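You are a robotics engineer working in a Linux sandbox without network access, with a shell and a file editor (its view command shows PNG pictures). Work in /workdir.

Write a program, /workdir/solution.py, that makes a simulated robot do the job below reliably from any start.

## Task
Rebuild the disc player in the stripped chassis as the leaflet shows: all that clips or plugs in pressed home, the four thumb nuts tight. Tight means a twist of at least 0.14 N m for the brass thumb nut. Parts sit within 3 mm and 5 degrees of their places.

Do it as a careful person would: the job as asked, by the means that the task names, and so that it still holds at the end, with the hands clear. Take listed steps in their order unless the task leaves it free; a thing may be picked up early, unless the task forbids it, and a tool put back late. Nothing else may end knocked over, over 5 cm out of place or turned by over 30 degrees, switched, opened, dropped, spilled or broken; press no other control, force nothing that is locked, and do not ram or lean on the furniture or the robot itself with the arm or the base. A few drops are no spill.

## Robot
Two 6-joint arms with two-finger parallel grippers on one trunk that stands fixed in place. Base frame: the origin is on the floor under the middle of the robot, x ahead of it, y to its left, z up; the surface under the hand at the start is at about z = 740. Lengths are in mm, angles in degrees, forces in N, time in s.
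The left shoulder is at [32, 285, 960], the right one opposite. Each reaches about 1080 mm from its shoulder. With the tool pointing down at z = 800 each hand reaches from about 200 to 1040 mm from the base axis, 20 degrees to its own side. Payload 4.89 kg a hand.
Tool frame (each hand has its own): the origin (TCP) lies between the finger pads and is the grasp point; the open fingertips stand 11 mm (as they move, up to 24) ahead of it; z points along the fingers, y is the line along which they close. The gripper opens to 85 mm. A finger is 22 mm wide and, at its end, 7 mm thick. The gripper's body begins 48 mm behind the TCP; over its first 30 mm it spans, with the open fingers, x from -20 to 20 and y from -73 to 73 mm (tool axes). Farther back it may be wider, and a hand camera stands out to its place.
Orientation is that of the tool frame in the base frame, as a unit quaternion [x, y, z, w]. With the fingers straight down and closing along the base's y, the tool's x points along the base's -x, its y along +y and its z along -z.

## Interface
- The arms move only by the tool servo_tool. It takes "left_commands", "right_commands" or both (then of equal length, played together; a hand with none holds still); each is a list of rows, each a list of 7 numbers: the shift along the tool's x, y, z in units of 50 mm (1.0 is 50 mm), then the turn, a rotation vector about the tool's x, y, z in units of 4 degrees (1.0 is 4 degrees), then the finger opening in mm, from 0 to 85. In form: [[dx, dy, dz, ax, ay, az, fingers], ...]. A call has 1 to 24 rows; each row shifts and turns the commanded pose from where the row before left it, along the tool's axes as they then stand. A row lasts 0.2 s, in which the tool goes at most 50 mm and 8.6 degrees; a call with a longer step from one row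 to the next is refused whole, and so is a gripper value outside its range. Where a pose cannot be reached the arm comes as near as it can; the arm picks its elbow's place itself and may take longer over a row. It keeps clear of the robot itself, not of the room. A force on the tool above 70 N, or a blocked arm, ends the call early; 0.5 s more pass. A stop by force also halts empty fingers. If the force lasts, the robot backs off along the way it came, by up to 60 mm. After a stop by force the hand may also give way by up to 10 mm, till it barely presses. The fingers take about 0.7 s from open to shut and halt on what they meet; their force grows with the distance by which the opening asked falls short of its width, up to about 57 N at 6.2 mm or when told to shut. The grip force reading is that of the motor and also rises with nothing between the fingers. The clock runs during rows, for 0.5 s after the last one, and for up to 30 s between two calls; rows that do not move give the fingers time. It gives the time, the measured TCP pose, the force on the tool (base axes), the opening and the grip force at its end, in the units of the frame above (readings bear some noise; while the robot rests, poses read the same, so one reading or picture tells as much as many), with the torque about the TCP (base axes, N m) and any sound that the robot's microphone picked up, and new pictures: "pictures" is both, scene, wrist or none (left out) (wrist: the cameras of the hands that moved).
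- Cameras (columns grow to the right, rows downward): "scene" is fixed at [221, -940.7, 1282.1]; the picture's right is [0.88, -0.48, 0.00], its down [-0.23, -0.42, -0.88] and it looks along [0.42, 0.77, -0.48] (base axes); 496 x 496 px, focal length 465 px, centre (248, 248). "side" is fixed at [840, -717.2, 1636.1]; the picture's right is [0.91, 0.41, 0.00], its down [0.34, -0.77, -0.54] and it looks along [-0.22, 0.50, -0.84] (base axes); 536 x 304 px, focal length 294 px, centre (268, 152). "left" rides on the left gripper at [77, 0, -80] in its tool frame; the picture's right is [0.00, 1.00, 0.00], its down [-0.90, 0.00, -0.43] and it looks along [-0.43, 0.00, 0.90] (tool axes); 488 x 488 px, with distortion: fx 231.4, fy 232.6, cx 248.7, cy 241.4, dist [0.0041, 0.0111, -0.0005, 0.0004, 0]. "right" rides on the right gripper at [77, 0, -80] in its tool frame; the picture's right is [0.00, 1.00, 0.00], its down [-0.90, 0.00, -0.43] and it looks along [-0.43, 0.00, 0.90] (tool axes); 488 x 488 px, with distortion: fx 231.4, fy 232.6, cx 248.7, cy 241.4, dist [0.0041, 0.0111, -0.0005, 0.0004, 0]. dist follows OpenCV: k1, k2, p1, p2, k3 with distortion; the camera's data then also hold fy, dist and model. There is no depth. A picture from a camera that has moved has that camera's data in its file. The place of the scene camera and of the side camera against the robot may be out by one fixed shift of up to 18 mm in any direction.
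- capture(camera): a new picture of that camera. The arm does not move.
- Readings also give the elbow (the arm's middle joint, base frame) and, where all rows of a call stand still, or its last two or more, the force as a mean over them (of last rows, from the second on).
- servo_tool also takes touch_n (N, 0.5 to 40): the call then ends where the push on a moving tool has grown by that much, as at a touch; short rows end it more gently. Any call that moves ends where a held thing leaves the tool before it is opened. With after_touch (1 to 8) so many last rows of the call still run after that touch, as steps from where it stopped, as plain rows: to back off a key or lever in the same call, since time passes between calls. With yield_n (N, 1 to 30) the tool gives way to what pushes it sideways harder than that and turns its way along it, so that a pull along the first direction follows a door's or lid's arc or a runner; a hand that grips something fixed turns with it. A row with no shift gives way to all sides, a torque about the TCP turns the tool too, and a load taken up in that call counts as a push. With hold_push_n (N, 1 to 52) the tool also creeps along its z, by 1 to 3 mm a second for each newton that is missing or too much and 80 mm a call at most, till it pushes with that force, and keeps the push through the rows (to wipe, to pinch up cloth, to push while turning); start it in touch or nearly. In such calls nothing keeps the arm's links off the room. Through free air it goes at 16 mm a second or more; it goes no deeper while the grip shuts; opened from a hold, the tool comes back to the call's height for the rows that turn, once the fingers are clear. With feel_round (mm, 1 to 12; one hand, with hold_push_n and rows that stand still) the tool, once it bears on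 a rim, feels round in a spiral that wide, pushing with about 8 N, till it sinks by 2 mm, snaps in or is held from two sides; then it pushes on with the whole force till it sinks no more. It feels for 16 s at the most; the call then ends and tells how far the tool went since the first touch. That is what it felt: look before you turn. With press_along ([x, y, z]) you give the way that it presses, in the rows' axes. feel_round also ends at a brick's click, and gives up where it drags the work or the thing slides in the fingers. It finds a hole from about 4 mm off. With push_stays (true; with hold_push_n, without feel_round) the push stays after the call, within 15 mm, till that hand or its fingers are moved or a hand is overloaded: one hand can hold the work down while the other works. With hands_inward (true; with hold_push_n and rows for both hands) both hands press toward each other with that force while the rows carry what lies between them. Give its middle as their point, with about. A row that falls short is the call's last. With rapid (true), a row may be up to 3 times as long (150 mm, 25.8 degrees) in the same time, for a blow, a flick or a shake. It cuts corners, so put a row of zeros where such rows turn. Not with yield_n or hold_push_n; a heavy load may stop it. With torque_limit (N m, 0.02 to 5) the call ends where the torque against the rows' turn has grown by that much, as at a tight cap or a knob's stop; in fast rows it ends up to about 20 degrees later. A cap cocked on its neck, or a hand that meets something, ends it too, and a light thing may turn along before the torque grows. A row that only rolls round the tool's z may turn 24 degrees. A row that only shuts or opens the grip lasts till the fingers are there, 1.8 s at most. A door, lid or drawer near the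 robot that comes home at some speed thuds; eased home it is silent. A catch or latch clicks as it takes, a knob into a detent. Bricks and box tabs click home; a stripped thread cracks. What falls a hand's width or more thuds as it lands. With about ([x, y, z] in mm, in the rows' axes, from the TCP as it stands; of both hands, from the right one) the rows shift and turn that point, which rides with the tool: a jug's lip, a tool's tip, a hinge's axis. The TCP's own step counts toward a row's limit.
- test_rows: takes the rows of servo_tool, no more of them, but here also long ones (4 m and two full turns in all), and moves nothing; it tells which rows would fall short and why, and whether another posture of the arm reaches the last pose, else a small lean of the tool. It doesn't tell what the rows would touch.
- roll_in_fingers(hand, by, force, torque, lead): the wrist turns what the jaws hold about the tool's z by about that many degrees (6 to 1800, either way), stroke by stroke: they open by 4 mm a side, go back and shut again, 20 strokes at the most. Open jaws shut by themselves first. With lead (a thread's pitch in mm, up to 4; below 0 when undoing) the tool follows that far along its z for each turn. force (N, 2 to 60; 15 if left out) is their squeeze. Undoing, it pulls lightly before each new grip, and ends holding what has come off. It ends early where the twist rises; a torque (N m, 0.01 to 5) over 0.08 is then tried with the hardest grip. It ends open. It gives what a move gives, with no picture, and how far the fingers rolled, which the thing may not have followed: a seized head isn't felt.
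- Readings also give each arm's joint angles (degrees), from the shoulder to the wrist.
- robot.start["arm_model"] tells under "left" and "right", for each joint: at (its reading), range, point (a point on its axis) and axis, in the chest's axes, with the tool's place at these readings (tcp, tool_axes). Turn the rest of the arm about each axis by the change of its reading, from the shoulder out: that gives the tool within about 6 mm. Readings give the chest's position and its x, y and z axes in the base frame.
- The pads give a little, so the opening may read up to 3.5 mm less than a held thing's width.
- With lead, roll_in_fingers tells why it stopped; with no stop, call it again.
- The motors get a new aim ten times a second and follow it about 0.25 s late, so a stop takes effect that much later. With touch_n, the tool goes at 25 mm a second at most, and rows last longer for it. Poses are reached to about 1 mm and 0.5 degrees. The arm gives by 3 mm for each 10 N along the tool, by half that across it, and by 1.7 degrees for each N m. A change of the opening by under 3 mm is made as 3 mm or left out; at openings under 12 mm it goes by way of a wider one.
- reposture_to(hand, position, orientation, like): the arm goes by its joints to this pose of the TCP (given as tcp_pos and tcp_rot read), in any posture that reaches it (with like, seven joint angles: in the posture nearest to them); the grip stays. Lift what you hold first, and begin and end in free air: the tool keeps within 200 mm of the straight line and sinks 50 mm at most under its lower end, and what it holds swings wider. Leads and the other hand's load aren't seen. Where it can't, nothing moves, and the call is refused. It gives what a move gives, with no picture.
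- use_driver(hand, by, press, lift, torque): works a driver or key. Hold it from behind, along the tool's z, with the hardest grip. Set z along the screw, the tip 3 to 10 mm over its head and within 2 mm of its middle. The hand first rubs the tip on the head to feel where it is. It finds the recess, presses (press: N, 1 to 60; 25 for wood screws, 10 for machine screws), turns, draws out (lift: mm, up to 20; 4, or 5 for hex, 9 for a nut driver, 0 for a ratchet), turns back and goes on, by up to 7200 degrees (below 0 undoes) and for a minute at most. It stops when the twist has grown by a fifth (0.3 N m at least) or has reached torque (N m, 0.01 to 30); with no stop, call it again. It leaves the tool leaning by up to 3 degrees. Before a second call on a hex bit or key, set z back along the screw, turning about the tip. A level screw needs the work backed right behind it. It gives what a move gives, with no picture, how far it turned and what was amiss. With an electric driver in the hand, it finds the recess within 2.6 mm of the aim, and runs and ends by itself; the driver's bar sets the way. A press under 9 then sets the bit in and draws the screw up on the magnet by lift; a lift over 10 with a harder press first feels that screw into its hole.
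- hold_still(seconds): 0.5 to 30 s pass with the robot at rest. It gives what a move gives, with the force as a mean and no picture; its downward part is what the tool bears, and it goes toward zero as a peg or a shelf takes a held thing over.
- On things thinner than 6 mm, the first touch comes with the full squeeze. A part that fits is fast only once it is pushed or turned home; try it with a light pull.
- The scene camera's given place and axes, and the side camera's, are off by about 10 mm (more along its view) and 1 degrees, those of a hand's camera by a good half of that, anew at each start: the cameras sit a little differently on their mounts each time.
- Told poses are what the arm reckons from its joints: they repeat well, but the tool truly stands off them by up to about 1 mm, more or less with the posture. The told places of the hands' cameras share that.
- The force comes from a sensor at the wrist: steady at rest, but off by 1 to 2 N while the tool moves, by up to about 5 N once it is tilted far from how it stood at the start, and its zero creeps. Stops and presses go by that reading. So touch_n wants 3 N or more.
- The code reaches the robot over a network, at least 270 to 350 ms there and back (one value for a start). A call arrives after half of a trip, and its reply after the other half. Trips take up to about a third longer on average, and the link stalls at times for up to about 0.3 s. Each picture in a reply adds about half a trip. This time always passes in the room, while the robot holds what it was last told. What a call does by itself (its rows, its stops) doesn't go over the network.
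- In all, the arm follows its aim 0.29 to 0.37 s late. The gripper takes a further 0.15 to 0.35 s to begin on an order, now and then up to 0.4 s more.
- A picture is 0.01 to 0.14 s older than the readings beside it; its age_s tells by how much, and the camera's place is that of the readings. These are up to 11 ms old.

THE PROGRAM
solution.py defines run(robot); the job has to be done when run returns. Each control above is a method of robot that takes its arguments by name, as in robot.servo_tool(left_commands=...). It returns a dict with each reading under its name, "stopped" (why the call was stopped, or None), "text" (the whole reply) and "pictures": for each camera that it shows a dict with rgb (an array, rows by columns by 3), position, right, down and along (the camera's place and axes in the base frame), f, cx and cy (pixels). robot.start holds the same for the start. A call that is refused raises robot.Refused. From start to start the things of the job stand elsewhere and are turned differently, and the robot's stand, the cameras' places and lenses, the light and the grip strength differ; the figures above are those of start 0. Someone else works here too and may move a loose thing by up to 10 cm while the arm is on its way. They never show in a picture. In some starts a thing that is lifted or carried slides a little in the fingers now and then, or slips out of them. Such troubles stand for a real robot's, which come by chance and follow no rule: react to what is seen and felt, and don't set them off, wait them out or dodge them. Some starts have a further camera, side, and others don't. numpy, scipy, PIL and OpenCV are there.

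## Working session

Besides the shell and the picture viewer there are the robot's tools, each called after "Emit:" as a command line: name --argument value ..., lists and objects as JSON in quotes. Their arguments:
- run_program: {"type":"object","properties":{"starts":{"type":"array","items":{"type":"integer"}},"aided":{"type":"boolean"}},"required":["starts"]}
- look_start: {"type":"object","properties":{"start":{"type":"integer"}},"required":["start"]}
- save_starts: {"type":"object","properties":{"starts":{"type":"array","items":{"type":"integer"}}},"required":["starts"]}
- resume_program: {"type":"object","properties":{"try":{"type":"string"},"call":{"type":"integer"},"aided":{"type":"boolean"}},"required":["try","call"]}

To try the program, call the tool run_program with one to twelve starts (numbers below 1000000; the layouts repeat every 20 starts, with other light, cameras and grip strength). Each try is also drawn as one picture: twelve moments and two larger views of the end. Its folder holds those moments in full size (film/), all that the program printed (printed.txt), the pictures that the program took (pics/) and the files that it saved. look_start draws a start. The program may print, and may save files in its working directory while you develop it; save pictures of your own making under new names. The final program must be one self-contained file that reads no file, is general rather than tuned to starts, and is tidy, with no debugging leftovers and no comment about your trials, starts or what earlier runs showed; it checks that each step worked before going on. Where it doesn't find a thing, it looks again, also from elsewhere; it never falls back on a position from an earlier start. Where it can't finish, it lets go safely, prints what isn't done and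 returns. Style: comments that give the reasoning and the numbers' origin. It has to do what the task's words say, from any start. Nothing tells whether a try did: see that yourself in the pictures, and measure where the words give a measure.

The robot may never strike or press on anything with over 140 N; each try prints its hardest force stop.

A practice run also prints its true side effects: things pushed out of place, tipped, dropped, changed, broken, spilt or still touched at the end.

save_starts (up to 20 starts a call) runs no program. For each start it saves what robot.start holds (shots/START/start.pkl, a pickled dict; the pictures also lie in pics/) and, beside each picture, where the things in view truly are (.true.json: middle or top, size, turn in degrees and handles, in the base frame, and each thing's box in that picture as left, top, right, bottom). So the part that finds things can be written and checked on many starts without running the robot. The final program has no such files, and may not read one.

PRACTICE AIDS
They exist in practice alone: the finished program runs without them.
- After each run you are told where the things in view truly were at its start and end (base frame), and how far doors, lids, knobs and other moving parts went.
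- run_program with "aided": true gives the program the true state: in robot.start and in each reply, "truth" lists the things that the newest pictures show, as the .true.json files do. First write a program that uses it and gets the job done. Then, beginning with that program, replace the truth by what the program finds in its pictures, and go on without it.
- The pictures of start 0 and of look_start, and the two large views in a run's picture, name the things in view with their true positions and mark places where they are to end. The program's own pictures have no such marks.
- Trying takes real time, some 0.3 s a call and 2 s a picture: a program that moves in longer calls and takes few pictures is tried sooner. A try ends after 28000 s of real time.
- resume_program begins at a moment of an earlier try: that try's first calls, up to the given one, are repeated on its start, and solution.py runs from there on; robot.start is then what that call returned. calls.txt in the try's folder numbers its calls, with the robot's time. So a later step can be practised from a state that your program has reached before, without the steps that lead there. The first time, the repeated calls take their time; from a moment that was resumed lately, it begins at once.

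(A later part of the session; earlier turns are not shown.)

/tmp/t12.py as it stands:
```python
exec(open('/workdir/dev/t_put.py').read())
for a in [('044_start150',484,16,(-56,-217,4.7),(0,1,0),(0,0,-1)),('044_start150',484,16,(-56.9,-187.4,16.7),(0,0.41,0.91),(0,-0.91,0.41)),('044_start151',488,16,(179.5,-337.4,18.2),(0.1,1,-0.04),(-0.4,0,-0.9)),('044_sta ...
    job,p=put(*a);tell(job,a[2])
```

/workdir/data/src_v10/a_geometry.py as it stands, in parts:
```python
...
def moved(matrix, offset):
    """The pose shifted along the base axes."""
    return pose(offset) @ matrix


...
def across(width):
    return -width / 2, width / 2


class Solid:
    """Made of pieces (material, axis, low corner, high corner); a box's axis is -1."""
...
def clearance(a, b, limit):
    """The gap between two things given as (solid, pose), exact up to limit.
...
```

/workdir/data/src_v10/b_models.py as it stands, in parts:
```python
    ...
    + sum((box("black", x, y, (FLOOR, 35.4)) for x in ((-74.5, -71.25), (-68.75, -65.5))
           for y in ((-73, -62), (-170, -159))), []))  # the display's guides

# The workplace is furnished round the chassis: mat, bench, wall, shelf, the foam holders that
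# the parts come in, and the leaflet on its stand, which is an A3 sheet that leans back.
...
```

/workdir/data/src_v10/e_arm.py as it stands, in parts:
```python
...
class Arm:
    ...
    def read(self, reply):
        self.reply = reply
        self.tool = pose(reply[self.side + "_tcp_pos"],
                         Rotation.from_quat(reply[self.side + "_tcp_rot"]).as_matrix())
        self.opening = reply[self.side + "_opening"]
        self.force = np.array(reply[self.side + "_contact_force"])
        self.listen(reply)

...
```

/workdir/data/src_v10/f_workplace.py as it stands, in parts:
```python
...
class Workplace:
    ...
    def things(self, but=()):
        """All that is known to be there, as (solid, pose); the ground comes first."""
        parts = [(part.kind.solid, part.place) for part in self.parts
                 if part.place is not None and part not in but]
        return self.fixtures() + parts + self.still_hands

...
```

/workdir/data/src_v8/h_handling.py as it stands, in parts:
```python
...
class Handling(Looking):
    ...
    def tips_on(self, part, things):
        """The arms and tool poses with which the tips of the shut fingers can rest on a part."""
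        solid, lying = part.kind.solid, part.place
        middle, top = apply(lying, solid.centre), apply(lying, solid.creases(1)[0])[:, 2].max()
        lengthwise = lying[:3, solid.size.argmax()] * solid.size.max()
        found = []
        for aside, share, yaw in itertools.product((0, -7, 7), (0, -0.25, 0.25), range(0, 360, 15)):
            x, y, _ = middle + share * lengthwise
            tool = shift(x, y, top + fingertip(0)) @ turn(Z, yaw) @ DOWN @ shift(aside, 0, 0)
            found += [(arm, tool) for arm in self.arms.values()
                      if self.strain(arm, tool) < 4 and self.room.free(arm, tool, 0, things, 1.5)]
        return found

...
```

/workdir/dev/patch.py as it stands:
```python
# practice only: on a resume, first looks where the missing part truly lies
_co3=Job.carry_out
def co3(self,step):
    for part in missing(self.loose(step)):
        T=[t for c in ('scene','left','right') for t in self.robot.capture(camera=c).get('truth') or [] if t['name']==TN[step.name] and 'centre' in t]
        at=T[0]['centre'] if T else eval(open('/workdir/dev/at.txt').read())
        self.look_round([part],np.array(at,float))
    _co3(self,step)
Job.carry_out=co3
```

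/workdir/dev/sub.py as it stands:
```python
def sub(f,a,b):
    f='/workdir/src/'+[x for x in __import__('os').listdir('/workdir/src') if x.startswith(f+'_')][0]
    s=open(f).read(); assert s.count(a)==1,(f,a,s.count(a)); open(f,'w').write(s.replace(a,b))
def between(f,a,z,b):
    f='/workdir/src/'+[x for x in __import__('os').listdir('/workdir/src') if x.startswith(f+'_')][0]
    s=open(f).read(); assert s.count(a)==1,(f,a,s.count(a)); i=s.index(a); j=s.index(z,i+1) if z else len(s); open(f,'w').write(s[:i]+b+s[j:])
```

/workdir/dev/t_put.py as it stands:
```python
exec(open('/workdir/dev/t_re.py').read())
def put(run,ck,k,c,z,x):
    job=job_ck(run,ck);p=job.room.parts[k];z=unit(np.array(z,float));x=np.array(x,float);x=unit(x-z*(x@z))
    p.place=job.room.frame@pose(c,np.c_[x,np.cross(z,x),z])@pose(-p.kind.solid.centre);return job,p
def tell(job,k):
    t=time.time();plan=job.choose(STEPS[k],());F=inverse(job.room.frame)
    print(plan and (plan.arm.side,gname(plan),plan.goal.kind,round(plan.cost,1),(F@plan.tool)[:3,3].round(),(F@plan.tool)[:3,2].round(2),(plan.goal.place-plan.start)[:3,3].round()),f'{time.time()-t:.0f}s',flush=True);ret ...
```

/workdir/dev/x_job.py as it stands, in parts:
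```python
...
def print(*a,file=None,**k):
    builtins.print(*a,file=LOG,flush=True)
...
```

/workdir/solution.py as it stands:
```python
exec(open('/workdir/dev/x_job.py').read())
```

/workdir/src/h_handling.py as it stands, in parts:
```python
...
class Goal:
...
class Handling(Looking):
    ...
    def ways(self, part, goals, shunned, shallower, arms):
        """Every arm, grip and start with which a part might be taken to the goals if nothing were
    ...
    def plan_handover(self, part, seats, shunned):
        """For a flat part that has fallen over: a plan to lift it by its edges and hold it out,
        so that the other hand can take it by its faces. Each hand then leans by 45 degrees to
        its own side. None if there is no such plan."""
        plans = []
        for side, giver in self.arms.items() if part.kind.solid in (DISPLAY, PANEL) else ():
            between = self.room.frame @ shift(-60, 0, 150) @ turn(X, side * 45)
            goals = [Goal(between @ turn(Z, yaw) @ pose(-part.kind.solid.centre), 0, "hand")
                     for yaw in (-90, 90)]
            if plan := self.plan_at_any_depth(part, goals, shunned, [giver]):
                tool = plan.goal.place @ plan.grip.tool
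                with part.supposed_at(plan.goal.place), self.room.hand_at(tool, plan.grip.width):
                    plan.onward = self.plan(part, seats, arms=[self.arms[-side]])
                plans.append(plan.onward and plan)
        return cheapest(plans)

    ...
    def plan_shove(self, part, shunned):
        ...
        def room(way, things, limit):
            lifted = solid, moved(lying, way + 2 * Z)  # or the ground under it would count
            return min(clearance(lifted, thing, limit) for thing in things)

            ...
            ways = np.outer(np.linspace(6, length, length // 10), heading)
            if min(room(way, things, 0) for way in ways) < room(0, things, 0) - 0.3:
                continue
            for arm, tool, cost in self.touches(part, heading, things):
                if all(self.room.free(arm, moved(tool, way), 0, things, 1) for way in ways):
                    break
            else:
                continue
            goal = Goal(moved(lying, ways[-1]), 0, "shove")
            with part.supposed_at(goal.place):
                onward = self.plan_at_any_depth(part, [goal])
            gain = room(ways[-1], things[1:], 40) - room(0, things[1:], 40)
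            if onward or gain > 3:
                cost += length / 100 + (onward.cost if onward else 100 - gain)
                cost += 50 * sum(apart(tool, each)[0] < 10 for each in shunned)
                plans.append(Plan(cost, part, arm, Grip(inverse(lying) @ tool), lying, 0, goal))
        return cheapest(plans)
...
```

```bash
cd /workdir && python3 - <<'E'
exec(open('dev/sub.py').read())
sub('h','''        plans = []
        for length, degrees in''','''        plans, sunk = [], room(-2 * Z, things[:1], 0)  # a rough pose may reach into the ground
        for length, degrees in''')
sub('h','''Goal(moved(lying, ways[-1]), 0, "shove")''','''Goal(moved(lying, ways[-1] - sunk * Z), 0, "shove")''')
s=open('/tmp/t12.py').read()
s=s.replace("for a in [","for a in [('044_start160',547,17,(131.2,20.8,12.3),(-0.89,0.01,-0.46),(-0.46,-0.01,0.89)),('044_start158',552,17,(124.5,105.6,5.1),(-1,-0.04,-0.2),(-0.2,0,1)),")
open('/tmp/t12.py','w').write(s)
E
python3 dev/lint.py; python3 /tmp/t12.py; sed -n '/def plan_shove/,/def close_views/p' src/h_handling.py
```

```text
unused in_the_chassis {'relief'}
unused askew {'relief'}
('right', None, 'shove', np.float64(4.4), array([ 130., -174.,   37.]), array([ 0., -0., -1.]), array([  0., 120.,   4.])) 7s
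('left', None, 'shove', np.float64(2.9), array([163.,  83.,  29.]), array([-0., -0., -1.]), array([-26.,  15.,   4.])) 2s
('right', None, 'shove', np.float64(1.5), array([-117., -196.,   27.]), array([-0.,  0., -1.]), array([ 26., -15.,   0.])) 3s
('right', None, 'shove', np.float64(22.0), array([ -57., -194.,   60.]), array([-0.,  0., -1.]), array([  0., -70.,   0.])) 10s
('right', None, 'shove', np.float64(63.3), array([ 113., -349.,   42.]), array([ 0., -0., -1.]), array([70.,  0.,  0.])) 5s
('left', None, 'shove', np.float64(10.6), array([-98., -77.,  42.]), array([-0., -0., -1.]), array([ 0., 70.,  0.])) 7s
('right', None, 'shove', np.float64(3.9), array([ 138., -156.,   39.]), array([-0., -0., -1.]), array([  0., 120.,   0.])) 3s
('right', None, 'shove', np.float64(4.0), array([ 130., -174.,   37.]), array([ 0., -0., -1.]), array([  0., 120.,   1.])) 7s
('left', '8-3', 'hand', np.float64(3.3), array([69., 97., 82.]), array([-0.  ,  0.06, -1.  ]), array([-106.,    9.,   78.])) 0s
    def plan_shove(self, part, shunned):
        """For a part that no grip suits: a plan to shove it with the shut fingers to where it can
        be gripped, or at least has more room. None if there is none."""
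        solid, lying, things = part.kind.solid, part.place, self.room.things(but=[part])

        def room(way, things, limit):
            lifted = solid, moved(lying, way + 2 * Z)  # or the ground under it would count
            return min(clearance(lifted, thing, limit) for thing in things)

        plans, sunk = [], room(-2 * Z, things[:1], 0)  # a rough pose may reach into the ground
        for length, degrees in itertools.product((30, 70, 120), range(0, 360, 30)):
            if not degrees and any(plan.cost < 20 for plan in plans):
                break
            heading = turn(Z, degrees)[:3, 0]
            ways = np.outer(np.linspace(6, length, length // 10), heading)
            if min(room(way, things, 0) for way in ways) < room(0, things, 0) - 0.3:
                continue
            for arm, tool, cost in self.touches(part, heading, things):
                if all(self.room.free(arm, moved(tool, way), 0, things, 1) for way in ways):
                    break
            else:
                continue
            goal = Goal(moved(lying, ways[-1] - sunk * Z), 0, "shove")
            with part.supposed_at(goal.place):
                onward = self.plan_at_any_depth(part, [goal])
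            gain = room(ways[-1], things[1:], 40) - room(0, things[1:], 40)
            if onward or gain > 3:
                cost += length / 100 + (onward.cost if onward else 100 - gain)
                cost += 50 * sum(apart(tool, each)[0] < 10 for each in shunned)
                plans.append(Plan(cost, part, arm, Grip(inverse(lying) @ tool), lying, 0, goal))
        return cheapest(plans)

    def shove(self, plan):
        """Fingers that land on the part draw it along under 4 N; beside it, they just push."""
        arm, part, way = plan.arm, plan.part, (plan.goal.place - plan.start)[:3, 3] * (1, 1, 0)
        on_top = gap(plan.tool, 0, [(part.kind.solid, plan.start)], 3) < 2.9
        self.travel(arm, moved(plan.tool, 12 * Z), 0)
        arm.lower(15 if on_top else 12, 3)
        force = {"hold_push_n": 4} if on_top else {"touch_n": 8}
        arm.move([moved(arm.aim, way)], stride=2, **force)
        way = (arm.tool - plan.tool)[:3, 3] * (1, 1, 0)
        arm.move([moved(arm.aim, 25 * Z)], stride=5)
        part.place, hints = None, [moved(plan.start, share * way) for share in (0, 0.5, 0.9)]
        self.look_round([part], hints[1][:3, 3], hints)
        if part.place is not None and max(part.kind.apart(part.place, plan.start)) < 4:
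            raise Trouble("it did not follow the fingers")

    def close_views(self, plan, aslant=(-60, 0, -55)):
```

```bash
cd /workdir && python3 - <<'E'
exec(open('dev/sub.py').read())
sub('h','''        solid, lying, things = part.kind.solid, part.place, self.room.things(but=[part])

        def room(way, things, limit):
            lifted = solid, moved(lying, way + 2 * Z)  # or the ground under it would count
            return min(clearance(lifted, thing, limit) for thing in things)

        plans, sunk = [], room(-2 * Z, things[:1], 0)  # a rough pose may reach into the ground
''','''        solid, lying = part.kind.solid, part.place
        things = self.room.things(but=[part]) + [(UNDER_CHASSIS, self.room.chassis)]
        sunk = -clearance((solid, lying), things[0], 0)  # a rough pose may reach into the ground

        def room(way, things, limit):
            lifted = solid, moved(lying, way + (sunk + 2) * Z)  # or the ground would count
            return min(clearance(lifted, thing, limit) for thing in things)

        plans = []
''')
sub('h','ways[-1] - sunk * Z','ways[-1] + sunk * Z')
sub('b','''  # the display's guides
''','''  # the display's guides
UNDER_CHASSIS = Solid(box("", (-100, 100), across(361), (0, FLOOR)))  # flat parts would fit in
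''')
E
python3 dev/lint.py; python3 /tmp/t12.py; (python3 dev/t_plan.py 36 27 | sed 's/ [0-9]*s / /' > /tmp/p.txt; grep -E "^(36|27)" /tmp/plan_base.txt | sed 's/ [0-9]*s / /' | cut -c1-400; cut -c1-400 /tmp/p.txt)
```

```text
unused in_the_chassis {'relief'}
unused askew {'relief'}
('right', None, 'shove', np.float64(4.4), array([ 130., -174.,   37.]), array([ 0., -0., -1.]), array([  0., 120.,   4.])) 6s
None 1s
('right', None, 'shove', np.float64(1.5), array([-117., -196.,   27.]), array([-0.,  0., -1.]), array([ 26., -15.,   0.])) 3s
('right', None, 'shove', np.float64(22.0), array([ -57., -194.,   60.]), array([-0.,  0., -1.]), array([  0., -70.,   0.])) 11s
('right', None, 'shove', np.float64(63.3), array([ 113., -349.,   42.]), array([ 0., -0., -1.]), array([70.,  0.,  0.])) 5s
('left', None, 'shove', np.float64(10.6), array([-98., -77.,  42.]), array([-0., -0., -1.]), array([ 0., 70.,  0.])) 7s
('right', None, 'shove', np.float64(3.9), array([ 138., -156.,   39.]), array([-0., -0., -1.]), array([  0., 120.,   0.])) 3s
('right', None, 'shove', np.float64(4.0), array([ 130., -174.,   37.]), array([ 0., -0., -1.]), array([  0., 120.,   1.])) 7s
('left', '8-3', 'hand', np.float64(3.3), array([69., 97., 82.]), array([-0.  ,  0.06, -1.  ]), array([-106.,    9.,   78.])) 0s
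16  fuse:lNones2.8>l5m2.1>l0s2.3 tune:r1h2.9>r0s2.0
7  fuse:l8m4.3>l0s2.3 tune:r1h3.4>r0s2.0 disp:r4m7.3>r3s3.0
```

```bash
cd /workdir && python3 - <<'E'
exec(open('dev/sub.py').read())
sub('h','''        plans = []
        for length, degrees in''','''        plans, least = [], room(0, things, 0) - max(0.3, solid.extent / 60)  # a long part gives way
        for length, degrees in''')
sub('h','for way in ways) < room(0, things, 0) - 0.3:','for way in ways) < least:')
E
python3 dev/lint.py; python3 /tmp/t12.py
```

```text
unused in_the_chassis {'relief'}
unused askew {'relief'}
('right', None, 'shove', np.float64(4.4), array([ 130., -174.,   37.]), array([ 0., -0., -1.]), array([  0., 120.,   4.])) 8s
('left', None, 'shove', np.float64(2.9), array([124., -89.,  29.]), array([-0., -0., -1.]), array([ 0., 30.,  4.])) 1s
('right', None, 'shove', np.float64(1.5), array([-117., -196.,   27.]), array([-0.,  0., -1.]), array([ 26., -15.,   0.])) 3s
('right', None, 'shove', np.float64(22.0), array([ -57., -194.,   60.]), array([-0.,  0., -1.]), array([  0., -70.,   0.])) 10s
('right', None, 'shove', np.float64(63.3), array([ 113., -349.,   42.]), array([ 0., -0., -1.]), array([70.,  0.,  0.])) 5s
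('left', None, 'shove', np.float64(10.6), array([-98., -77.,  42.]), array([-0., -0., -1.]), array([ 0., 70.,  0.])) 9s
('right', None, 'shove', np.float64(3.9), array([ 138., -156.,   39.]), array([-0., -0., -1.]), array([  0., 120.,   0.])) 3s
('right', None, 'shove', np.float64(4.0), array([ 130., -174.,   37.]), array([ 0., -0., -1.]), array([  0., 120.,   1.])) 9s
('left', '8-3', 'hand', np.float64(3.3), array([69., 97., 82.]), array([-0.  ,  0.06, -1.  ]), array([-106.,    9.,   78.])) 0s
```

```bash
cd /workdir && mv dev/patch.py dev/patch_hint.py; echo 2 > dev/resume.txt; cat dev/build.sh; sh dev/build.sh; wc -l solution.py; python3 -c "
import runpy;m=runpy.run_path('solution.py');print('run' in m)"; rm -rf data/src_v11; cp -r src data/src_v11; cp solution.py data/solution_v11.py; head -50 solution.py
```

```text
#!/bin/bash
cd /workdir
python3 - <<'PY'
import glob
parts=[open(f).read().strip('\n') for f in sorted(glob.glob('src/*.py'))]
open('solution.py','w').write(open('dev/head.txt').read()+'\n\n\n'.join(parts)+'\n')
PY
python3 -c "import ast;ast.parse(open('/workdir/solution.py').read())" && wc -l solution.py
2619 solution.py
2619 solution.py
True
"""Rebuilds the disc player in its stripped chassis, in the order of the leaflet.

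The hand cameras are first corrected by their own fingers and by the chassis. Every part is
modelled as a few boxes and cylinders, and is found by fitting that model's edges and colours to
pictures from several places. For each step a grip is planned that suits both the way the part
lies and its seat; a part that lies badly is first turned over on the mat, shoved clear of its
neighbours or passed to the other hand. The part is measured again from near by, in the fingers,
and at its seat; it goes in by feel, and is pressed till it snaps or screwed till it is tight.
What has been moved or dropped is looked for and taken anew.
"""

import contextlib
import functools
import itertools
import re
from dataclasses import dataclass, replace

import cv2
import numpy as np
from scipy.linalg import eigh
from scipy.spatial.transform import Rotation

# ---------------------------------------------------------------------------------------------
# Poses: 4 x 4 matrices, lengths in mm, angles in degrees
# ---------------------------------------------------------------------------------------------

X, Y, Z = np.eye(3)
LEVEL = np.eye(4)


def first(items):
    return items[0]


def second(items):
    return items[1]


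def pose(position=(0, 0, 0), rotation=None):
    matrix = np.eye(4)
    matrix[:3, 3] = position
    if rotation is not None:
        matrix[:3, :3] = rotation
    return matrix


def shift(x, y, z):
    return pose((x, y, z))
```

Emit:
run_program --starts '[180,181,182,183,184,185,186,187,188,189,190,216]'

```text
start 180: the program ran to its end; ended at 1939 s after 515 calls; force stops 0; side effects: none; picture: runs/060_start180/film.png
truly, at the start (base frame, mm): stripped player chassis middle [577.0, -75.0, 777.0], turned -90.0 degrees; mains switch block middle [701.0, 339.0, 762.0], turned 76.0 degrees; blue rubber damper middle [298.0, 323.0, 746.0], turned 168.0 degrees; blue rubber damper middle [307.0, 283.0, 746.0], turned -122.0 degrees; blue rubber damper middle [760.0, 185.0, 754.0], turned -33.0 degrees; blue rubber damper middle [603.0, 374.0, 747.0], turned -180.0 degrees; black disc drive middle [516.0, 212.0, 764.0], turned -17.0 degrees; blue display board middle [794.0, -505.0, 751.0], turned -58.0 degrees; black front panel middle [734.0, -35.0, 771.0], turned -90.0 degrees; brown mains board middle [684.0, 215.0, 762.0], turned 0.0 degrees; green decoder board middle [550.0, -337.0, 762.0], turned -90.0 degrees; white ceramic fuse middle [808.0, 297.0, 743.0], turned -143.0 degrees; finned cooler middle [669.0, -324.0, 758.0], turned 25.0 degrees; tuner module middle [655.0, -438.0, 754.0], turned 167.0 degrees; brass thumb nut middle [515.0, -410.0, 754.0], turned -179.0 degrees; brass thumb nut middle [609.0, -477.0, 754.0], turned 46.0 degrees
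truly, at the end (base frame, mm): stripped player chassis middle [577.0, -75.0, 777.0], turned -90.0 degrees; mains switch block middle [669.0, 63.0, 791.0], turned -90.0 degrees; blue rubber damper middle [529.0, -11.0, 769.0], turned 127.0 degrees; blue rubber damper middle [640.0, -11.0, 769.0], turned -120.0 degrees; blue rubber damper middle [641.0, -123.0, 769.0], turned 41.0 degrees; blue rubber damper middle [529.0, -124.0, 769.0], turned -23.0 degrees; black disc drive middle [585.0, -67.0, 791.0], turned -90.0 degrees; blue display board middle [502.0, -191.0, 781.0], turned -90.0 degrees; black front panel middle [485.0, -75.0, 786.0], turned -90.0 degrees; brown mains board middle [584.0, 63.0, 785.0], turned -90.0 degrees; green decoder board middle [592.0, -203.0, 785.0], turned -90.0 degrees; white ceramic fuse middle [544.0, 63.0, 782.0], turned -90.0 degrees; finned cooler middle [551.0, -201.0, 786.0], turned 90.0 degrees; tuner module middle [600.0, -234.0, 790.0], turned -90.0 degrees; brass thumb nut middle [640.0, -11.0, 788.0], turned -148.0 degrees; brass thumb nut middle [528.0, -11.0, 788.0], turned 73.0 degrees
mains board: it slipped out of the fingers
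mains board: it slipped out of the fingers
mains board: it slipped out of the fingers
The player is rebuilt.

start 181: the program ran to its end; ended at 1779 s after 460 calls; force stops 0; side effects: none; picture: runs/060_start181/film.png
truly, at the start (base frame, mm): stripped player chassis middle [577.0, -75.0, 777.0], turned -90.0 degrees; mains switch block middle [632.0, 361.0, 762.0], turned -71.0 degrees; blue rubber damper middle [452.0, 259.0, 746.0], turned -50.0 degrees; blue rubber damper middle [398.0, 132.0, 746.0], turned -67.0 degrees; blue rubber damper middle [666.0, 304.0, 754.0], turned 152.0 degrees; blue rubber damper middle [767.0, 148.0, 754.0], turned 8.0 degrees; black disc drive middle [547.0, 210.0, 764.0], turned -90.0 degrees; blue display board middle [779.0, -505.0, 753.0], turned 41.0 degrees; black front panel middle [734.0, -35.0, 771.0], turned -90.0 degrees; brown mains board middle [684.0, 215.0, 762.0], turned 0.0 degrees; green decoder board middle [488.0, -325.0, 762.0], turned -98.0 degrees; white ceramic fuse middle [800.0, 209.0, 743.0], turned -44.0 degrees; finned cooler middle [618.0, -325.0, 758.0], turned -149.0 degrees; tuner module middle [612.0, -388.0, 754.0], turned -110.0 degrees; brass thumb nut middle [667.0, -418.0, 754.0], turned 92.0 degrees; brass thumb nut middle [642.0, -467.0, 754.0], turned -116.0 degrees
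truly, at the end (base frame, mm): stripped player chassis middle [577.0, -75.0, 777.0], turned -90.0 degrees; mains switch block middle [669.0, 63.0, 791.0], turned -90.0 degrees; black disc drive middle [585.0, -66.0, 791.0], turned -90.0 degrees; blue display board middle [503.0, -191.0, 781.0], turned -90.0 degrees; black front panel middle [486.0, -76.0, 786.0], turned -90.0 degrees; brown mains board middle [584.0, 63.0, 785.0], turned -90.0 degrees; green decoder board middle [592.0, -203.0, 785.0], turned -90.0 degrees; white ceramic fuse middle [544.0, 63.0, 782.0], turned 90.0 degrees; finned cooler middle [551.0, -201.0, 786.0], turned -90.0 degrees; tuner module middle [600.0, -234.0, 790.0], turned -90.0 degrees; brass thumb nut middle [529.0, -11.0, 788.0], turned 173.0 degrees; brass thumb nut middle [641.0, -123.0, 788.0], turned -97.0 degrees; brass thumb nut middle [641.0, -11.0, 788.0], turned -154.0 degrees; brass thumb nut middle [529.0, -123.0, 788.0], turned -15.0 degrees; grey clamp bridge middle [585.0, -66.0, 806.0], turned 90.0 degrees; blue cloth middle [563.0, -636.0, 761.0], its own corners [[693.0, -684.0, 741.0], [648.0, -609.0, 741.0], [499.0, -573.0, 741.0], [432.0, -716.0, 762.0]], 28% lying open
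The player is rebuilt.

start 182: the program ran to its end; ended at 1677 s after 434 calls; force stops 0; side effects: none; picture: runs/060_start182/film.png
truly, at the start (base frame, mm): stripped player chassis middle [577.0, -25.0, 777.0], turned -90.0 degrees; mains switch block middle [662.0, 372.0, 762.0], turned 135.0 degrees; blue rubber damper middle [368.0, 222.0, 746.0], turned -154.0 degrees; blue rubber damper middle [420.0, 217.0, 746.0], turned -82.0 degrees; blue rubber damper middle [718.0, 353.0, 754.0], turned 6.0 degrees; blue rubber damper middle [743.0, 318.0, 754.0], turned -123.0 degrees; black disc drive middle [547.0, 260.0, 764.0], turned -90.0 degrees; blue display board middle [757.0, -455.0, 753.0], turned 54.0 degrees; black front panel middle [734.0, 15.0, 771.0], turned -90.0 degrees; brown mains board middle [684.0, 265.0, 762.0], turned 0.0 degrees; green decoder board middle [492.0, -270.0, 762.0], turned 85.0 degrees; white ceramic fuse middle [726.0, 407.0, 751.0], turned 62.0 degrees; finned cooler middle [672.0, -294.0, 758.0], turned 11.0 degrees; tuner module middle [673.0, -386.0, 754.0], turned 85.0 degrees; brass thumb nut middle [598.0, -360.0, 754.0], turned -17.0 degrees; brass thumb nut middle [415.0, -423.0, 746.0], turned -17.0 degrees
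truly, at the end (base frame, mm): stripped player chassis middle [576.0, -25.0, 777.0], turned -90.0 degrees; mains switch block middle [668.0, 113.0, 791.0], turned -90.0 degrees; blue rubber damper middle [640.0, -73.0, 769.0], turned -139.0 degrees; blue rubber damper middle [529.0, -74.0, 769.0], turned -95.0 degrees; black disc drive middle [584.0, -17.0, 791.0], turned -90.0 degrees; blue display board middle [502.0, -141.0, 781.0], turned -90.0 degrees; black front panel middle [486.0, -26.0, 786.0], turned -90.0 degrees; brown mains board middle [584.0, 113.0, 785.0], turned -90.0 degrees; green decoder board middle [592.0, -153.0, 785.0], turned -90.0 degrees; white ceramic fuse middle [544.0, 113.0, 782.0], turned 90.0 degrees; finned cooler middle [551.0, -151.0, 786.0], turned 90.0 degrees; tuner module middle [600.0, -184.0, 790.0], turned -90.0 degrees; brass thumb nut middle [528.0, 39.0, 788.0], turned 3.0 degrees; brass thumb nut middle [528.0, -73.0, 788.0], turned -36.0 degrees; brass thumb nut middle [640.0, 39.0, 788.0], turned -13.0 degrees; brass thumb nut middle [640.0, -73.0, 788.0], turned -177.0 degrees
damper: it is not where it was
The player is rebuilt.

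start 183: the program ran to its end; ended at 1721 s after 449 calls; force stops 0; side effects: none; picture: runs/060_start183/film.png
truly, at the start (base frame, mm): stripped player chassis middle [627.0, -25.0, 777.0], turned -90.0 degrees; mains switch block middle [848.0, 428.0, 754.0], turned -69.0 degrees; blue rubber damper middle [606.0, 384.0, 754.0], turned -70.0 degrees; blue rubber damper middle [468.0, 241.0, 746.0], turned -103.0 degrees; blue rubber damper middle [676.0, 429.0, 747.0], turned 50.0 degrees; blue rubber damper middle [783.0, 373.0, 754.0], turned 33.0 degrees; black disc drive middle [597.0, 260.0, 764.0], turned -90.0 degrees; blue display board middle [804.0, -407.0, 753.0], turned -17.0 degrees; black front panel middle [784.0, 15.0, 771.0], turned -90.0 degrees; brown mains board middle [734.0, 265.0, 762.0], turned 0.0 degrees; green decoder board middle [600.0, -287.0, 762.0], turned -90.0 degrees; white ceramic fuse middle [802.0, 318.0, 751.0], turned -2.0 degrees; finned cooler middle [709.0, -287.0, 758.0], turned 93.0 degrees; tuner module middle [718.0, -365.0, 754.0], turned -45.0 degrees; brass thumb nut middle [588.0, -412.0, 754.0], turned 66.0 degrees; brass thumb nut middle [537.0, -462.0, 754.0], turned 78.0 degrees
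truly, at the end (base frame, mm): stripped player chassis middle [626.0, -25.0, 777.0], turned -90.0 degrees; mains switch block middle [719.0, 112.0, 791.0], turned -90.0 degrees; black disc drive middle [634.0, -16.0, 791.0], turned -90.0 degrees; blue display board middle [552.0, -141.0, 781.0], turned -90.0 degrees; black front panel middle [535.0, -25.0, 786.0], turned -90.0 degrees; brown mains board middle [635.0, 113.0, 785.0], turned -90.0 degrees; green decoder board middle [641.0, -153.0, 785.0], turned -90.0 degrees; white ceramic fuse middle [595.0, 114.0, 782.0], turned -90.0 degrees; finned cooler middle [600.0, -151.0, 786.0], turned 90.0 degrees; tuner module middle [649.0, -184.0, 790.0], turned -90.0 degrees; brass thumb nut middle [691.0, 39.0, 788.0], turned 96.0 degrees; brass thumb nut middle [578.0, -73.0, 788.0], turned 51.0 degrees; brass thumb nut middle [690.0, -73.0, 788.0], turned -66.0 degrees; brass thumb nut middle [579.0, 39.0, 788.0], turned 78.0 degrees; grey clamp bridge middle [634.0, -16.0, 806.0], turned -90.0 degrees; blue cloth middle [613.0, -586.0, 761.0], its own corners [[743.0, -634.0, 741.0], [697.0, -559.0, 741.0], [549.0, -523.0, 741.0], [482.0, -666.0, 762.0]], 28% lying open
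The player is rebuilt.

start 184: the program ran to its end; ended at 1782 s after 466 calls; force stops 0; side effects: none; picture: runs/060_start184/film.png
truly, at the start (base frame, mm): stripped player chassis middle [627.0, -75.0, 777.0], turned -90.0 degrees; mains switch block middle [817.0, 376.0, 758.0], turned -179.0 degrees; blue rubber damper middle [437.0, 115.0, 746.0], turned 61.0 degrees; blue rubber damper middle [522.0, 374.0, 747.0], turned 180.0 degrees; blue rubber damper middle [668.0, 354.0, 754.0], turned -12.0 degrees; blue rubber damper middle [730.0, 374.0, 749.0], turned 19.0 degrees; black disc drive middle [597.0, 210.0, 764.0], turned -90.0 degrees; blue display board middle [701.0, -489.0, 753.0], turned 131.0 degrees; black front panel middle [784.0, -35.0, 771.0], turned -90.0 degrees; brown mains board middle [734.0, 215.0, 762.0], turned 0.0 degrees; green decoder board middle [600.0, -337.0, 762.0], turned -90.0 degrees; white ceramic fuse middle [735.0, 325.0, 751.0], turned -82.0 degrees; finned cooler middle [714.0, -313.0, 758.0], turned -90.0 degrees; tuner module middle [748.0, -404.0, 754.0], turned 95.0 degrees; brass thumb nut middle [550.0, -425.0, 754.0], turned -90.0 degrees; brass thumb nut middle [466.0, -499.0, 746.0], turned -83.0 degrees
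truly, at the end (base frame, mm): stripped player chassis middle [627.0, -75.0, 777.0], turned -90.0 degrees; mains switch block middle [719.0, 63.0, 791.0], turned -90.0 degrees; blue rubber damper middle [691.0, -123.0, 769.0], turned -72.0 degrees; blue rubber damper middle [579.0, -11.0, 769.0], turned -97.0 degrees; black disc drive middle [635.0, -66.0, 791.0], turned -90.0 degrees; blue display board middle [552.0, -191.0, 781.0], turned -90.0 degrees; black front panel middle [535.0, -75.0, 786.0], turned -90.0 degrees; brown mains board middle [635.0, 63.0, 785.0], turned -90.0 degrees; green decoder board middle [642.0, -203.0, 785.0], turned -90.0 degrees; white ceramic fuse middle [595.0, 63.0, 782.0], turned -90.0 degrees; finned cooler middle [601.0, -201.0, 786.0], turned -90.0 degrees; tuner module middle [650.0, -234.0, 790.0], turned -90.0 degrees; brass thumb nut middle [691.0, -11.0, 788.0], turned -58.0 degrees; brass thumb nut middle [691.0, -123.0, 788.0], turned -66.0 degrees; brass thumb nut middle [579.0, -123.0, 788.0], turned 25.0 degrees; brass thumb nut middle [579.0, -11.0, 788.0], turned -169.0 degrees
switch: the fingers did not close on it
The player is rebuilt.

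start 185: the program ran to its end; ended at 1763 s after 438 calls; force stops 0; side effects: none; picture: runs/060_start185/film.png
truly, at the start (base frame, mm): stripped player chassis middle [677.0, -25.0, 777.0], turned -90.0 degrees; mains switch block middle [811.0, 396.0, 762.0], turned 12.0 degrees; blue rubber damper middle [510.0, 154.0, 746.0], turned 10.0 degrees; blue rubber damper middle [443.0, 153.0, 746.0], turned 120.0 degrees; blue rubber damper middle [724.0, 414.0, 754.0], turned -33.0 degrees; blue rubber damper middle [876.0, 207.0, 754.0], turned 105.0 degrees; black disc drive middle [647.0, 260.0, 764.0], turned -90.0 degrees; blue display board middle [875.0, -456.0, 753.0], turned -143.0 degrees; black front panel middle [834.0, 15.0, 771.0], turned -90.0 degrees; brown mains board middle [784.0, 265.0, 762.0], turned 0.0 degrees; green decoder board middle [650.0, -287.0, 762.0], turned -90.0 degrees; white ceramic fuse middle [848.0, 310.0, 751.0], turned -4.0 degrees; finned cooler middle [764.0, -263.0, 758.0], turned -90.0 degrees; tuner module middle [570.0, -383.0, 754.0], turned 162.0 degrees; brass thumb nut middle [772.0, -387.0, 754.0], turned -68.0 degrees; brass thumb nut middle [706.0, -459.0, 754.0], turned 120.0 degrees
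truly, at the end (base frame, mm): stripped player chassis middle [676.0, -25.0, 777.0], turned -90.0 degrees; mains switch block middle [769.0, 113.0, 791.0], turned -90.0 degrees; black disc drive middle [684.0, -17.0, 791.0], turned -90.0 degrees; blue display board middle [602.0, -142.0, 781.0], turned -90.0 degrees; black front panel middle [585.0, -25.0, 786.0], turned -90.0 degrees; brown mains board middle [684.0, 113.0, 785.0], turned -90.0 degrees; green decoder board middle [691.0, -153.0, 785.0], turned -90.0 degrees; white ceramic fuse middle [644.0, 113.0, 783.0], turned -90.0 degrees; finned cooler middle [650.0, -151.0, 786.0], turned -90.0 degrees; tuner module middle [699.0, -184.0, 790.0], turned -90.0 degrees; brass thumb nut middle [628.0, 39.0, 788.0], turned -35.0 degrees; brass thumb nut middle [740.0, 39.0, 788.0], turned 153.0 degrees; brass thumb nut middle [628.0, -73.0, 788.0], turned -70.0 degrees; brass thumb nut middle [740.0, -73.0, 788.0], turned -55.0 degrees; grey clamp bridge middle [684.0, -17.0, 806.0], turned -90.0 degrees; blue cloth middle [663.0, -586.0, 761.0], its own corners [[793.0, -634.0, 741.0], [747.0, -559.0, 741.0], [599.0, -523.0, 741.0], [532.0, -666.0, 762.0]], 28% lying open
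decoder board: it is not where it was
The player is rebuilt.

start 186: the program ran to its end; ended at 1985 s after 543 calls; force stops 0; side effects: none; picture: runs/060_start186/film.png
truly, at the start (base frame, mm): stripped player chassis middle [627.0, -25.0, 777.0], turned -90.0 degrees; mains switch block middle [819.0, 373.0, 762.0], turned -135.0 degrees; blue rubber damper middle [516.0, 427.0, 747.0], turned 0.0 degrees; blue rubber damper middle [384.0, 412.0, 746.0], turned -35.0 degrees; blue rubber damper middle [717.0, 381.0, 754.0], turned 79.0 degrees; blue rubber damper middle [842.0, 300.0, 747.0], turned 90.0 degrees; black disc drive middle [578.0, 250.0, 764.0], turned 170.0 degrees; blue display board middle [776.0, -397.0, 766.0], turned -90.0 degrees; black front panel middle [784.0, 15.0, 771.0], turned -90.0 degrees; brown mains board middle [734.0, 265.0, 762.0], turned 0.0 degrees; green decoder board middle [600.0, -287.0, 762.0], turned -90.0 degrees; white ceramic fuse middle [842.0, 227.0, 743.0], turned -114.0 degrees; finned cooler middle [679.0, -375.0, 758.0], turned 173.0 degrees; tuner module middle [706.0, -315.0, 755.0], turned 63.0 degrees; brass thumb nut middle [552.0, -402.0, 754.0], turned 82.0 degrees; brass thumb nut middle [473.0, -440.0, 746.0], turned -145.0 degrees
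truly, at the end (base frame, mm): stripped player chassis middle [626.0, -25.0, 777.0], turned -90.0 degrees; mains switch block middle [718.0, 113.0, 791.0], turned -90.0 degrees; black disc drive middle [634.0, -17.0, 791.0], turned -90.0 degrees; blue display board middle [552.0, -140.0, 781.0], turned -90.0 degrees; black front panel middle [534.0, -25.0, 786.0], turned -90.0 degrees; brown mains board middle [634.0, 113.0, 785.0], turned -90.0 degrees; green decoder board middle [641.0, -153.0, 785.0], turned -90.0 degrees; white ceramic fuse middle [594.0, 113.0, 782.0], turned -90.0 degrees; finned cooler middle [600.0, -151.0, 786.0], turned -90.0 degrees; tuner module middle [649.0, -184.0, 790.0], turned -90.0 degrees; brass thumb nut middle [690.0, -73.0, 788.0], turned 112.0 degrees; brass thumb nut middle [578.0, 39.0, 788.0], turned -87.0 degrees; brass thumb nut middle [578.0, -73.0, 788.0], turned 72.0 degrees; brass thumb nut middle [690.0, 39.0, 788.0], turned -69.0 degrees; grey clamp bridge middle [634.0, -17.0, 806.0], turned -90.0 degrees; blue cloth middle [613.0, -586.0, 761.0], its own corners [[743.0, -634.0, 741.0], [697.0, -559.0, 741.0], [549.0, -523.0, 741.0], [482.0, -666.0, 762.0]], 28% lying open
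thumb nut: it slipped out of the fingers
thumb nut: it is not where it was
The player is rebuilt.

start 187: the program ran to its end; ended at 1890 s after 505 calls; force stops 0; side effects: none; picture: runs/060_start187/film.png
truly, at the start (base frame, mm): stripped player chassis middle [577.0, -75.0, 777.0], turned -90.0 degrees; mains switch block middle [793.0, 343.0, 759.0], turned 72.0 degrees; blue rubber damper middle [410.0, 127.0, 746.0], turned 109.0 degrees; blue rubber damper middle [426.0, 351.0, 746.0], turned -144.0 degrees; blue rubber damper middle [706.0, 305.0, 754.0], turned -2.0 degrees; blue rubber damper middle [732.0, 360.0, 754.0], turned -58.0 degrees; black disc drive middle [547.0, 210.0, 764.0], turned -90.0 degrees; blue display board middle [777.0, -487.0, 753.0], turned -102.0 degrees; black front panel middle [734.0, -35.0, 771.0], turned -90.0 degrees; brown mains board middle [684.0, 215.0, 762.0], turned 0.0 degrees; green decoder board middle [550.0, -337.0, 762.0], turned -90.0 degrees; white ceramic fuse middle [794.0, 177.0, 743.0], turned -118.0 degrees; finned cooler middle [664.0, -313.0, 758.0], turned -90.0 degrees; tuner module middle [646.0, -423.0, 754.0], turned 179.0 degrees; brass thumb nut middle [494.0, -459.0, 754.0], turned 161.0 degrees; brass thumb nut middle [453.0, -512.0, 748.0], turned 115.0 degrees
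truly, at the end (base frame, mm): stripped player chassis middle [577.0, -75.0, 777.0], turned -90.0 degrees; mains switch block middle [669.0, 63.0, 791.0], turned -90.0 degrees; blue rubber damper middle [641.0, -123.0, 769.0], turned -66.0 degrees; black disc drive middle [585.0, -67.0, 791.0], turned -90.0 degrees; blue display board middle [502.0, -191.0, 781.0], turned -90.0 degrees; black front panel middle [485.0, -75.0, 786.0], turned -90.0 degrees; brown mains board middle [584.0, 63.0, 785.0], turned -90.0 degrees; green decoder board middle [592.0, -203.0, 785.0], turned -90.0 degrees; white ceramic fuse middle [544.0, 64.0, 782.0], turned -90.0 degrees; finned cooler middle [551.0, -201.0, 786.0], turned -90.0 degrees; tuner module middle [599.0, -234.0, 790.0], turned -90.0 degrees; brass thumb nut middle [528.0, -11.0, 788.0], turned -160.0 degrees; brass thumb nut middle [529.0, -123.0, 788.0], turned 75.0 degrees; brass thumb nut middle [640.0, -11.0, 788.0], turned -35.0 degrees; brass thumb nut middle [641.0, -123.0, 788.0], turned -65.0 degrees; grey clamp bridge middle [585.0, -67.0, 806.0], turned 90.0 degrees
switch: it slipped out of the fingers
drive: it slipped out of the fingers
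The player is rebuilt.

start 188: the program ran to its end; ended at 1789 s after 458 calls; force stops 1, the hardest at 70 N; side effects: none; picture: runs/060_start188/film.png
truly, at the start (base frame, mm): stripped player chassis middle [627.0, 25.0, 777.0], turned -90.0 degrees; mains switch block middle [672.0, 474.0, 760.0], turned -103.0 degrees; blue rubber damper middle [455.0, 313.0, 746.0], turned -128.0 degrees; blue rubber damper middle [560.0, 464.0, 754.0], turned 103.0 degrees; blue rubber damper middle [809.0, 442.0, 754.0], turned -58.0 degrees; blue rubber damper middle [797.0, 363.0, 754.0], turned -121.0 degrees; black disc drive middle [597.0, 310.0, 764.0], turned -90.0 degrees; blue display board middle [745.0, -383.0, 753.0], turned 82.0 degrees; black front panel middle [784.0, 65.0, 771.0], turned -90.0 degrees; brown mains board middle [734.0, 315.0, 762.0], turned 0.0 degrees; green decoder board middle [600.0, -237.0, 762.0], turned -90.0 degrees; white ceramic fuse middle [844.0, 388.0, 743.0], turned -100.0 degrees; finned cooler middle [714.0, -213.0, 758.0], turned -90.0 degrees; tuner module middle [728.0, -309.0, 754.0], turned 151.0 degrees; brass thumb nut middle [561.0, -326.0, 754.0], turned 167.0 degrees; brass thumb nut middle [658.0, -425.0, 749.0], turned 179.0 degrees
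truly, at the end (base frame, mm): stripped player chassis middle [626.0, 25.0, 777.0], turned -90.0 degrees; mains switch block middle [719.0, 163.0, 791.0], turned -90.0 degrees; blue rubber damper middle [691.0, -23.0, 769.0], turned -127.0 degrees; blue rubber damper middle [578.0, 90.0, 769.0], turned 58.0 degrees; blue rubber damper middle [691.0, 89.0, 769.0], turned -70.0 degrees; blue rubber damper middle [578.0, -23.0, 769.0], turned -114.0 degrees; black disc drive middle [635.0, 33.0, 791.0], turned -90.0 degrees; blue display board middle [552.0, -91.0, 781.0], turned -90.0 degrees; black front panel middle [536.0, 26.0, 786.0], turned -90.0 degrees; brown mains board middle [635.0, 163.0, 785.0], turned -90.0 degrees; green decoder board middle [641.0, -103.0, 785.0], turned -90.0 degrees; white ceramic fuse middle [595.0, 163.0, 782.0], turned -90.0 degrees; finned cooler middle [600.0, -101.0, 786.0], turned -90.0 degrees; tuner module middle [649.0, -134.0, 790.0], turned -90.0 degrees; brass thumb nut middle [691.0, 89.0, 788.0], turned -179.0 degrees; brass thumb nut middle [578.0, -23.0, 788.0], turned -39.0 degrees
The player is rebuilt.

start 189: the program ran to its end; ended at 1754 s after 472 calls; force stops 0; side effects: none; picture: runs/060_start189/film.png
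truly, at the start (base frame, mm): stripped player chassis middle [727.0, 25.0, 777.0], turned -90.0 degrees; mains switch block middle [819.0, 435.0, 762.0], turned 180.0 degrees; blue rubber damper middle [680.0, 475.0, 746.0], turned -93.0 degrees; blue rubber damper middle [624.0, 422.0, 754.0], turned 37.0 degrees; blue rubber damper middle [924.0, 273.0, 754.0], turned -148.0 degrees; black disc drive middle [697.0, 310.0, 764.0], turned -90.0 degrees; blue display board middle [936.0, -358.0, 752.0], turned 135.0 degrees; black front panel middle [884.0, 65.0, 771.0], turned -90.0 degrees; brown mains board middle [834.0, 315.0, 762.0], turned 0.0 degrees; green decoder board middle [700.0, -237.0, 762.0], turned -90.0 degrees; white ceramic fuse middle [921.0, 327.0, 751.0], turned -81.0 degrees; finned cooler middle [814.0, -213.0, 758.0], turned -90.0 degrees; tuner module middle [817.0, -287.0, 766.0], turned -90.0 degrees; brass thumb nut middle [730.0, -357.0, 754.0], turned 60.0 degrees; brass thumb nut middle [791.0, -378.0, 754.0], turned -152.0 degrees; brass thumb nut middle [790.0, -330.0, 754.0], turned 66.0 degrees
truly, at the end (base frame, mm): stripped player chassis middle [727.0, 26.0, 777.0], turned -90.0 degrees; mains switch block middle [819.0, 164.0, 791.0], turned -90.0 degrees; black disc drive middle [735.0, 34.0, 791.0], turned -90.0 degrees; blue display board middle [653.0, -91.0, 781.0], turned -90.0 degrees; black front panel middle [635.0, 25.0, 786.0], turned -90.0 degrees; brown mains board middle [734.0, 164.0, 785.0], turned -90.0 degrees; green decoder board middle [742.0, -102.0, 785.0], turned -90.0 degrees; white ceramic fuse middle [694.0, 163.0, 782.0], turned -90.0 degrees; finned cooler middle [701.0, -100.0, 786.0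], turned -90.0 degrees; tuner module middle [750.0, -133.0, 790.0], turned -90.0 degrees; brass thumb nut middle [679.0, -22.0, 788.0], turned 20.0 degrees; brass thumb nut middle [678.0, 90.0, 788.0], turned -137.0 degrees; brass thumb nut middle [790.0, 90.0, 788.0], turned 84.0 degrees; brass thumb nut middle [791.0, -22.0, 788.0], turned -125.0 degrees; grey clamp bridge middle [735.0, 34.0, 806.0], turned -90.0 degrees; blue cloth middle [713.0, -536.0, 761.0], its own corners [[843.0, -584.0, 741.0], [798.0, -509.0, 741.0], [649.0, -473.0, 741.0], [582.0, -616.0, 762.0]], 28% lying open
decoder board: it slipped out of the fingers
The player is rebuilt.

start 190: the program ran to its end; ended at 1862 s after 488 calls; force stops 0; side effects: none; picture: runs/060_start190/film.png
truly, at the start (base frame, mm): stripped player chassis middle [727.0, -75.0, 777.0], turned -90.0 degrees; mains switch block middle [840.0, 347.0, 762.0], turned 78.0 degrees; blue rubber damper middle [604.0, 134.0, 746.0], turned -65.0 degrees; blue rubber damper middle [502.0, 119.0, 746.0], turned -77.0 degrees; blue rubber damper middle [913.0, 161.0, 754.0], turned -34.0 degrees; blue rubber damper middle [900.0, 373.0, 747.0], turned 2.0 degrees; black disc drive middle [697.0, 210.0, 764.0], turned -90.0 degrees; blue display board middle [874.0, -296.0, 753.0], turned -84.0 degrees; black front panel middle [884.0, -35.0, 771.0], turned -90.0 degrees; brown mains board middle [834.0, 215.0, 762.0], turned 0.0 degrees; green decoder board middle [700.0, -337.0, 762.0], turned -90.0 degrees; white ceramic fuse middle [897.0, 290.0, 751.0], turned -2.0 degrees; finned cooler middle [814.0, -313.0, 758.0], turned -90.0 degrees; tuner module middle [759.0, -405.0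, 754.0], turned 165.0 degrees; brass thumb nut middle [786.0, -442.0, 754.0], turned 105.0 degrees; brass thumb nut middle [604.0, -506.0, 748.0], turned -124.0 degrees
truly, at the end (base frame, mm): stripped player chassis middle [727.0, -74.0, 777.0], turned -90.0 degrees; mains switch block middle [819.0, 64.0, 791.0], turned -90.0 degrees; black disc drive middle [735.0, -66.0, 791.0], turned -90.0 degrees; blue display board middle [653.0, -191.0, 781.0], turned -90.0 degrees; black front panel middle [636.0, -75.0, 786.0], turned -90.0 degrees; brown mains board middle [734.0, 64.0, 785.0], turned -90.0 degrees; green decoder board middle [743.0, -202.0, 785.0], turned -90.0 degrees; white ceramic fuse middle [694.0, 64.0, 782.0], turned -90.0 degrees; finned cooler middle [702.0, -201.0, 786.0], turned -89.0 degrees; tuner module middle [751.0, -233.0, 790.0], turned -90.0 degrees; brass thumb nut middle [790.0, -10.0, 788.0], turned 143.0 degrees; brass thumb nut middle [679.0, -123.0, 788.0], turned -160.0 degrees; brass thumb nut middle [791.0, -122.0, 788.0], turned -179.0 degrees; brass thumb nut middle [678.0, -11.0, 788.0], turned -45.0 degrees; grey clamp bridge middle [735.0, -66.0, 806.0], turned 90.0 degrees
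The player is rebuilt.

start 216: the program ran to its end; ended at 2012 s after 518 calls; force stops 0; side effects: none; picture: runs/060_start216/film.png
truly, at the start (base frame, mm): stripped player chassis middle [677.0, 75.0, 777.0], turned -90.0 degrees; mains switch block middle [859.0, 472.0, 762.0], turned 165.0 degrees; blue rubber damper middle [491.0, 455.0, 746.0], turned -53.0 degrees; blue rubber damper middle [512.0, 346.0, 746.0], turned -90.0 degrees; blue rubber damper middle [785.0, 467.0, 754.0], turned -73.0 degrees; blue rubber damper middle [694.0, 508.0, 754.0], turned 145.0 degrees; black disc drive middle [647.0, 360.0, 764.0], turned -90.0 degrees; blue display board middle [826.0, -297.0, 766.0], turned -90.0 degrees; black front panel middle [834.0, 115.0, 771.0], turned -90.0 degrees; brown mains board middle [784.0, 365.0, 762.0], turned 0.0 degrees; green decoder board middle [650.0, -187.0, 762.0], turned -90.0 degrees; white ceramic fuse middle [896.0, 291.0, 743.0], turned -142.0 degrees; finned cooler middle [767.0, -292.0, 758.0], turned -120.0 degrees; tuner module middle [787.0, -179.0, 754.0], turned 102.0 degrees; brass thumb nut middle [706.0, -261.0, 754.0], turned 2.0 degrees; brass thumb nut middle [554.0, -319.0, 749.0], turned 160.0 degrees
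truly, at the end (base frame, mm): stripped player chassis middle [677.0, 75.0, 777.0], turned -90.0 degrees; mains switch block middle [770.0, 213.0, 791.0], turned -90.0 degrees; blue rubber damper middle [741.0, 27.0, 769.0], turned 129.0 degrees; black disc drive middle [685.0, 83.0, 791.0], turned -90.0 degrees; blue display board middle [603.0, -40.0, 781.0], turned -90.0 degrees; black front panel middle [586.0, 76.0, 786.0], turned -90.0 degrees; brown mains board middle [685.0, 213.0, 785.0], turned -90.0 degrees; green decoder board middle [692.0, -53.0, 785.0], turned -90.0 degrees; white ceramic fuse middle [645.0, 213.0, 782.0], turned -90.0 degrees; finned cooler middle [651.0, -51.0, 786.0], turned -90.0 degrees; tuner module middle [700.0, -84.0, 790.0], turned -90.0 degrees; brass thumb nut middle [741.0, 139.0, 788.0], turned 21.0 degrees; brass thumb nut middle [629.0, 27.0, 788.0], turned 113.0 degrees; brass thumb nut middle [741.0, 27.0, 788.0], turned 139.0 degrees; brass thumb nut middle [629.0, 139.0, 788.0], turned 19.0 degrees; grey clamp bridge middle [685.0, 83.0, 806.0], turned 90.0 degrees
damper: it is not where it was
The player is rebuilt.
```

```bash
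cd /workdir; ls runs/060_start180 runs/060_start180/film; python3 - <<'E'
import cv2,numpy as np,glob,os
rows=[]
for n in (180,182,184,188):
    fs=sorted(glob.glob(f'runs/060_start{n}/pics/*.png'),key=lambda f:int(os.path.basename(f).split('_')[0]))
    rows.append(cv2.resize(cv2.imread(fs[-1])[100:400,20:470],None,fx=1.6,fy=1.6,interpolation=cv2.INTER_CUBIC))
cv2.imwrite('view/a.png',np.vstack([np.hstack(rows[:2]),np.hstack(rows[2:])]))
E
grep -iv "servo_tool$" runs/060_start188/calls.txt | head -30
```

```text
runs/060_start180:
calls.txt
film
film.png
pics
printed.txt
solution.py

runs/060_start180/film:
00_0s.png
01_46s.png
02_122s.png
03_195s.png
04_283s.png
05_400s.png
06_553s.png
07_766s.png
08_1073s.png
09_1365s.png
10_1718s.png
11_1939s.png
311 803.3 s roll_in_fingers
313 867.0 s roll_in_fingers
316 937.4 s roll_in_fingers
318 951.3 s roll_in_fingers
331 1011.2 s roll_in_fingers
333 1074.5 s roll_in_fingers
335 1145.3 s roll_in_fingers
337 1158.8 s roll_in_fingers
351 1220.5 s roll_in_fingers
354 1285.4 s roll_in_fingers
356 1354.7 s roll_in_fingers
358 1368.3 s roll_in_fingers
385 1469.2 s roll_in_fingers
387 1532.5 s roll_in_fingers
389 1602.4 s roll_in_fingers
391 1615.9 s roll_in_fingers
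```

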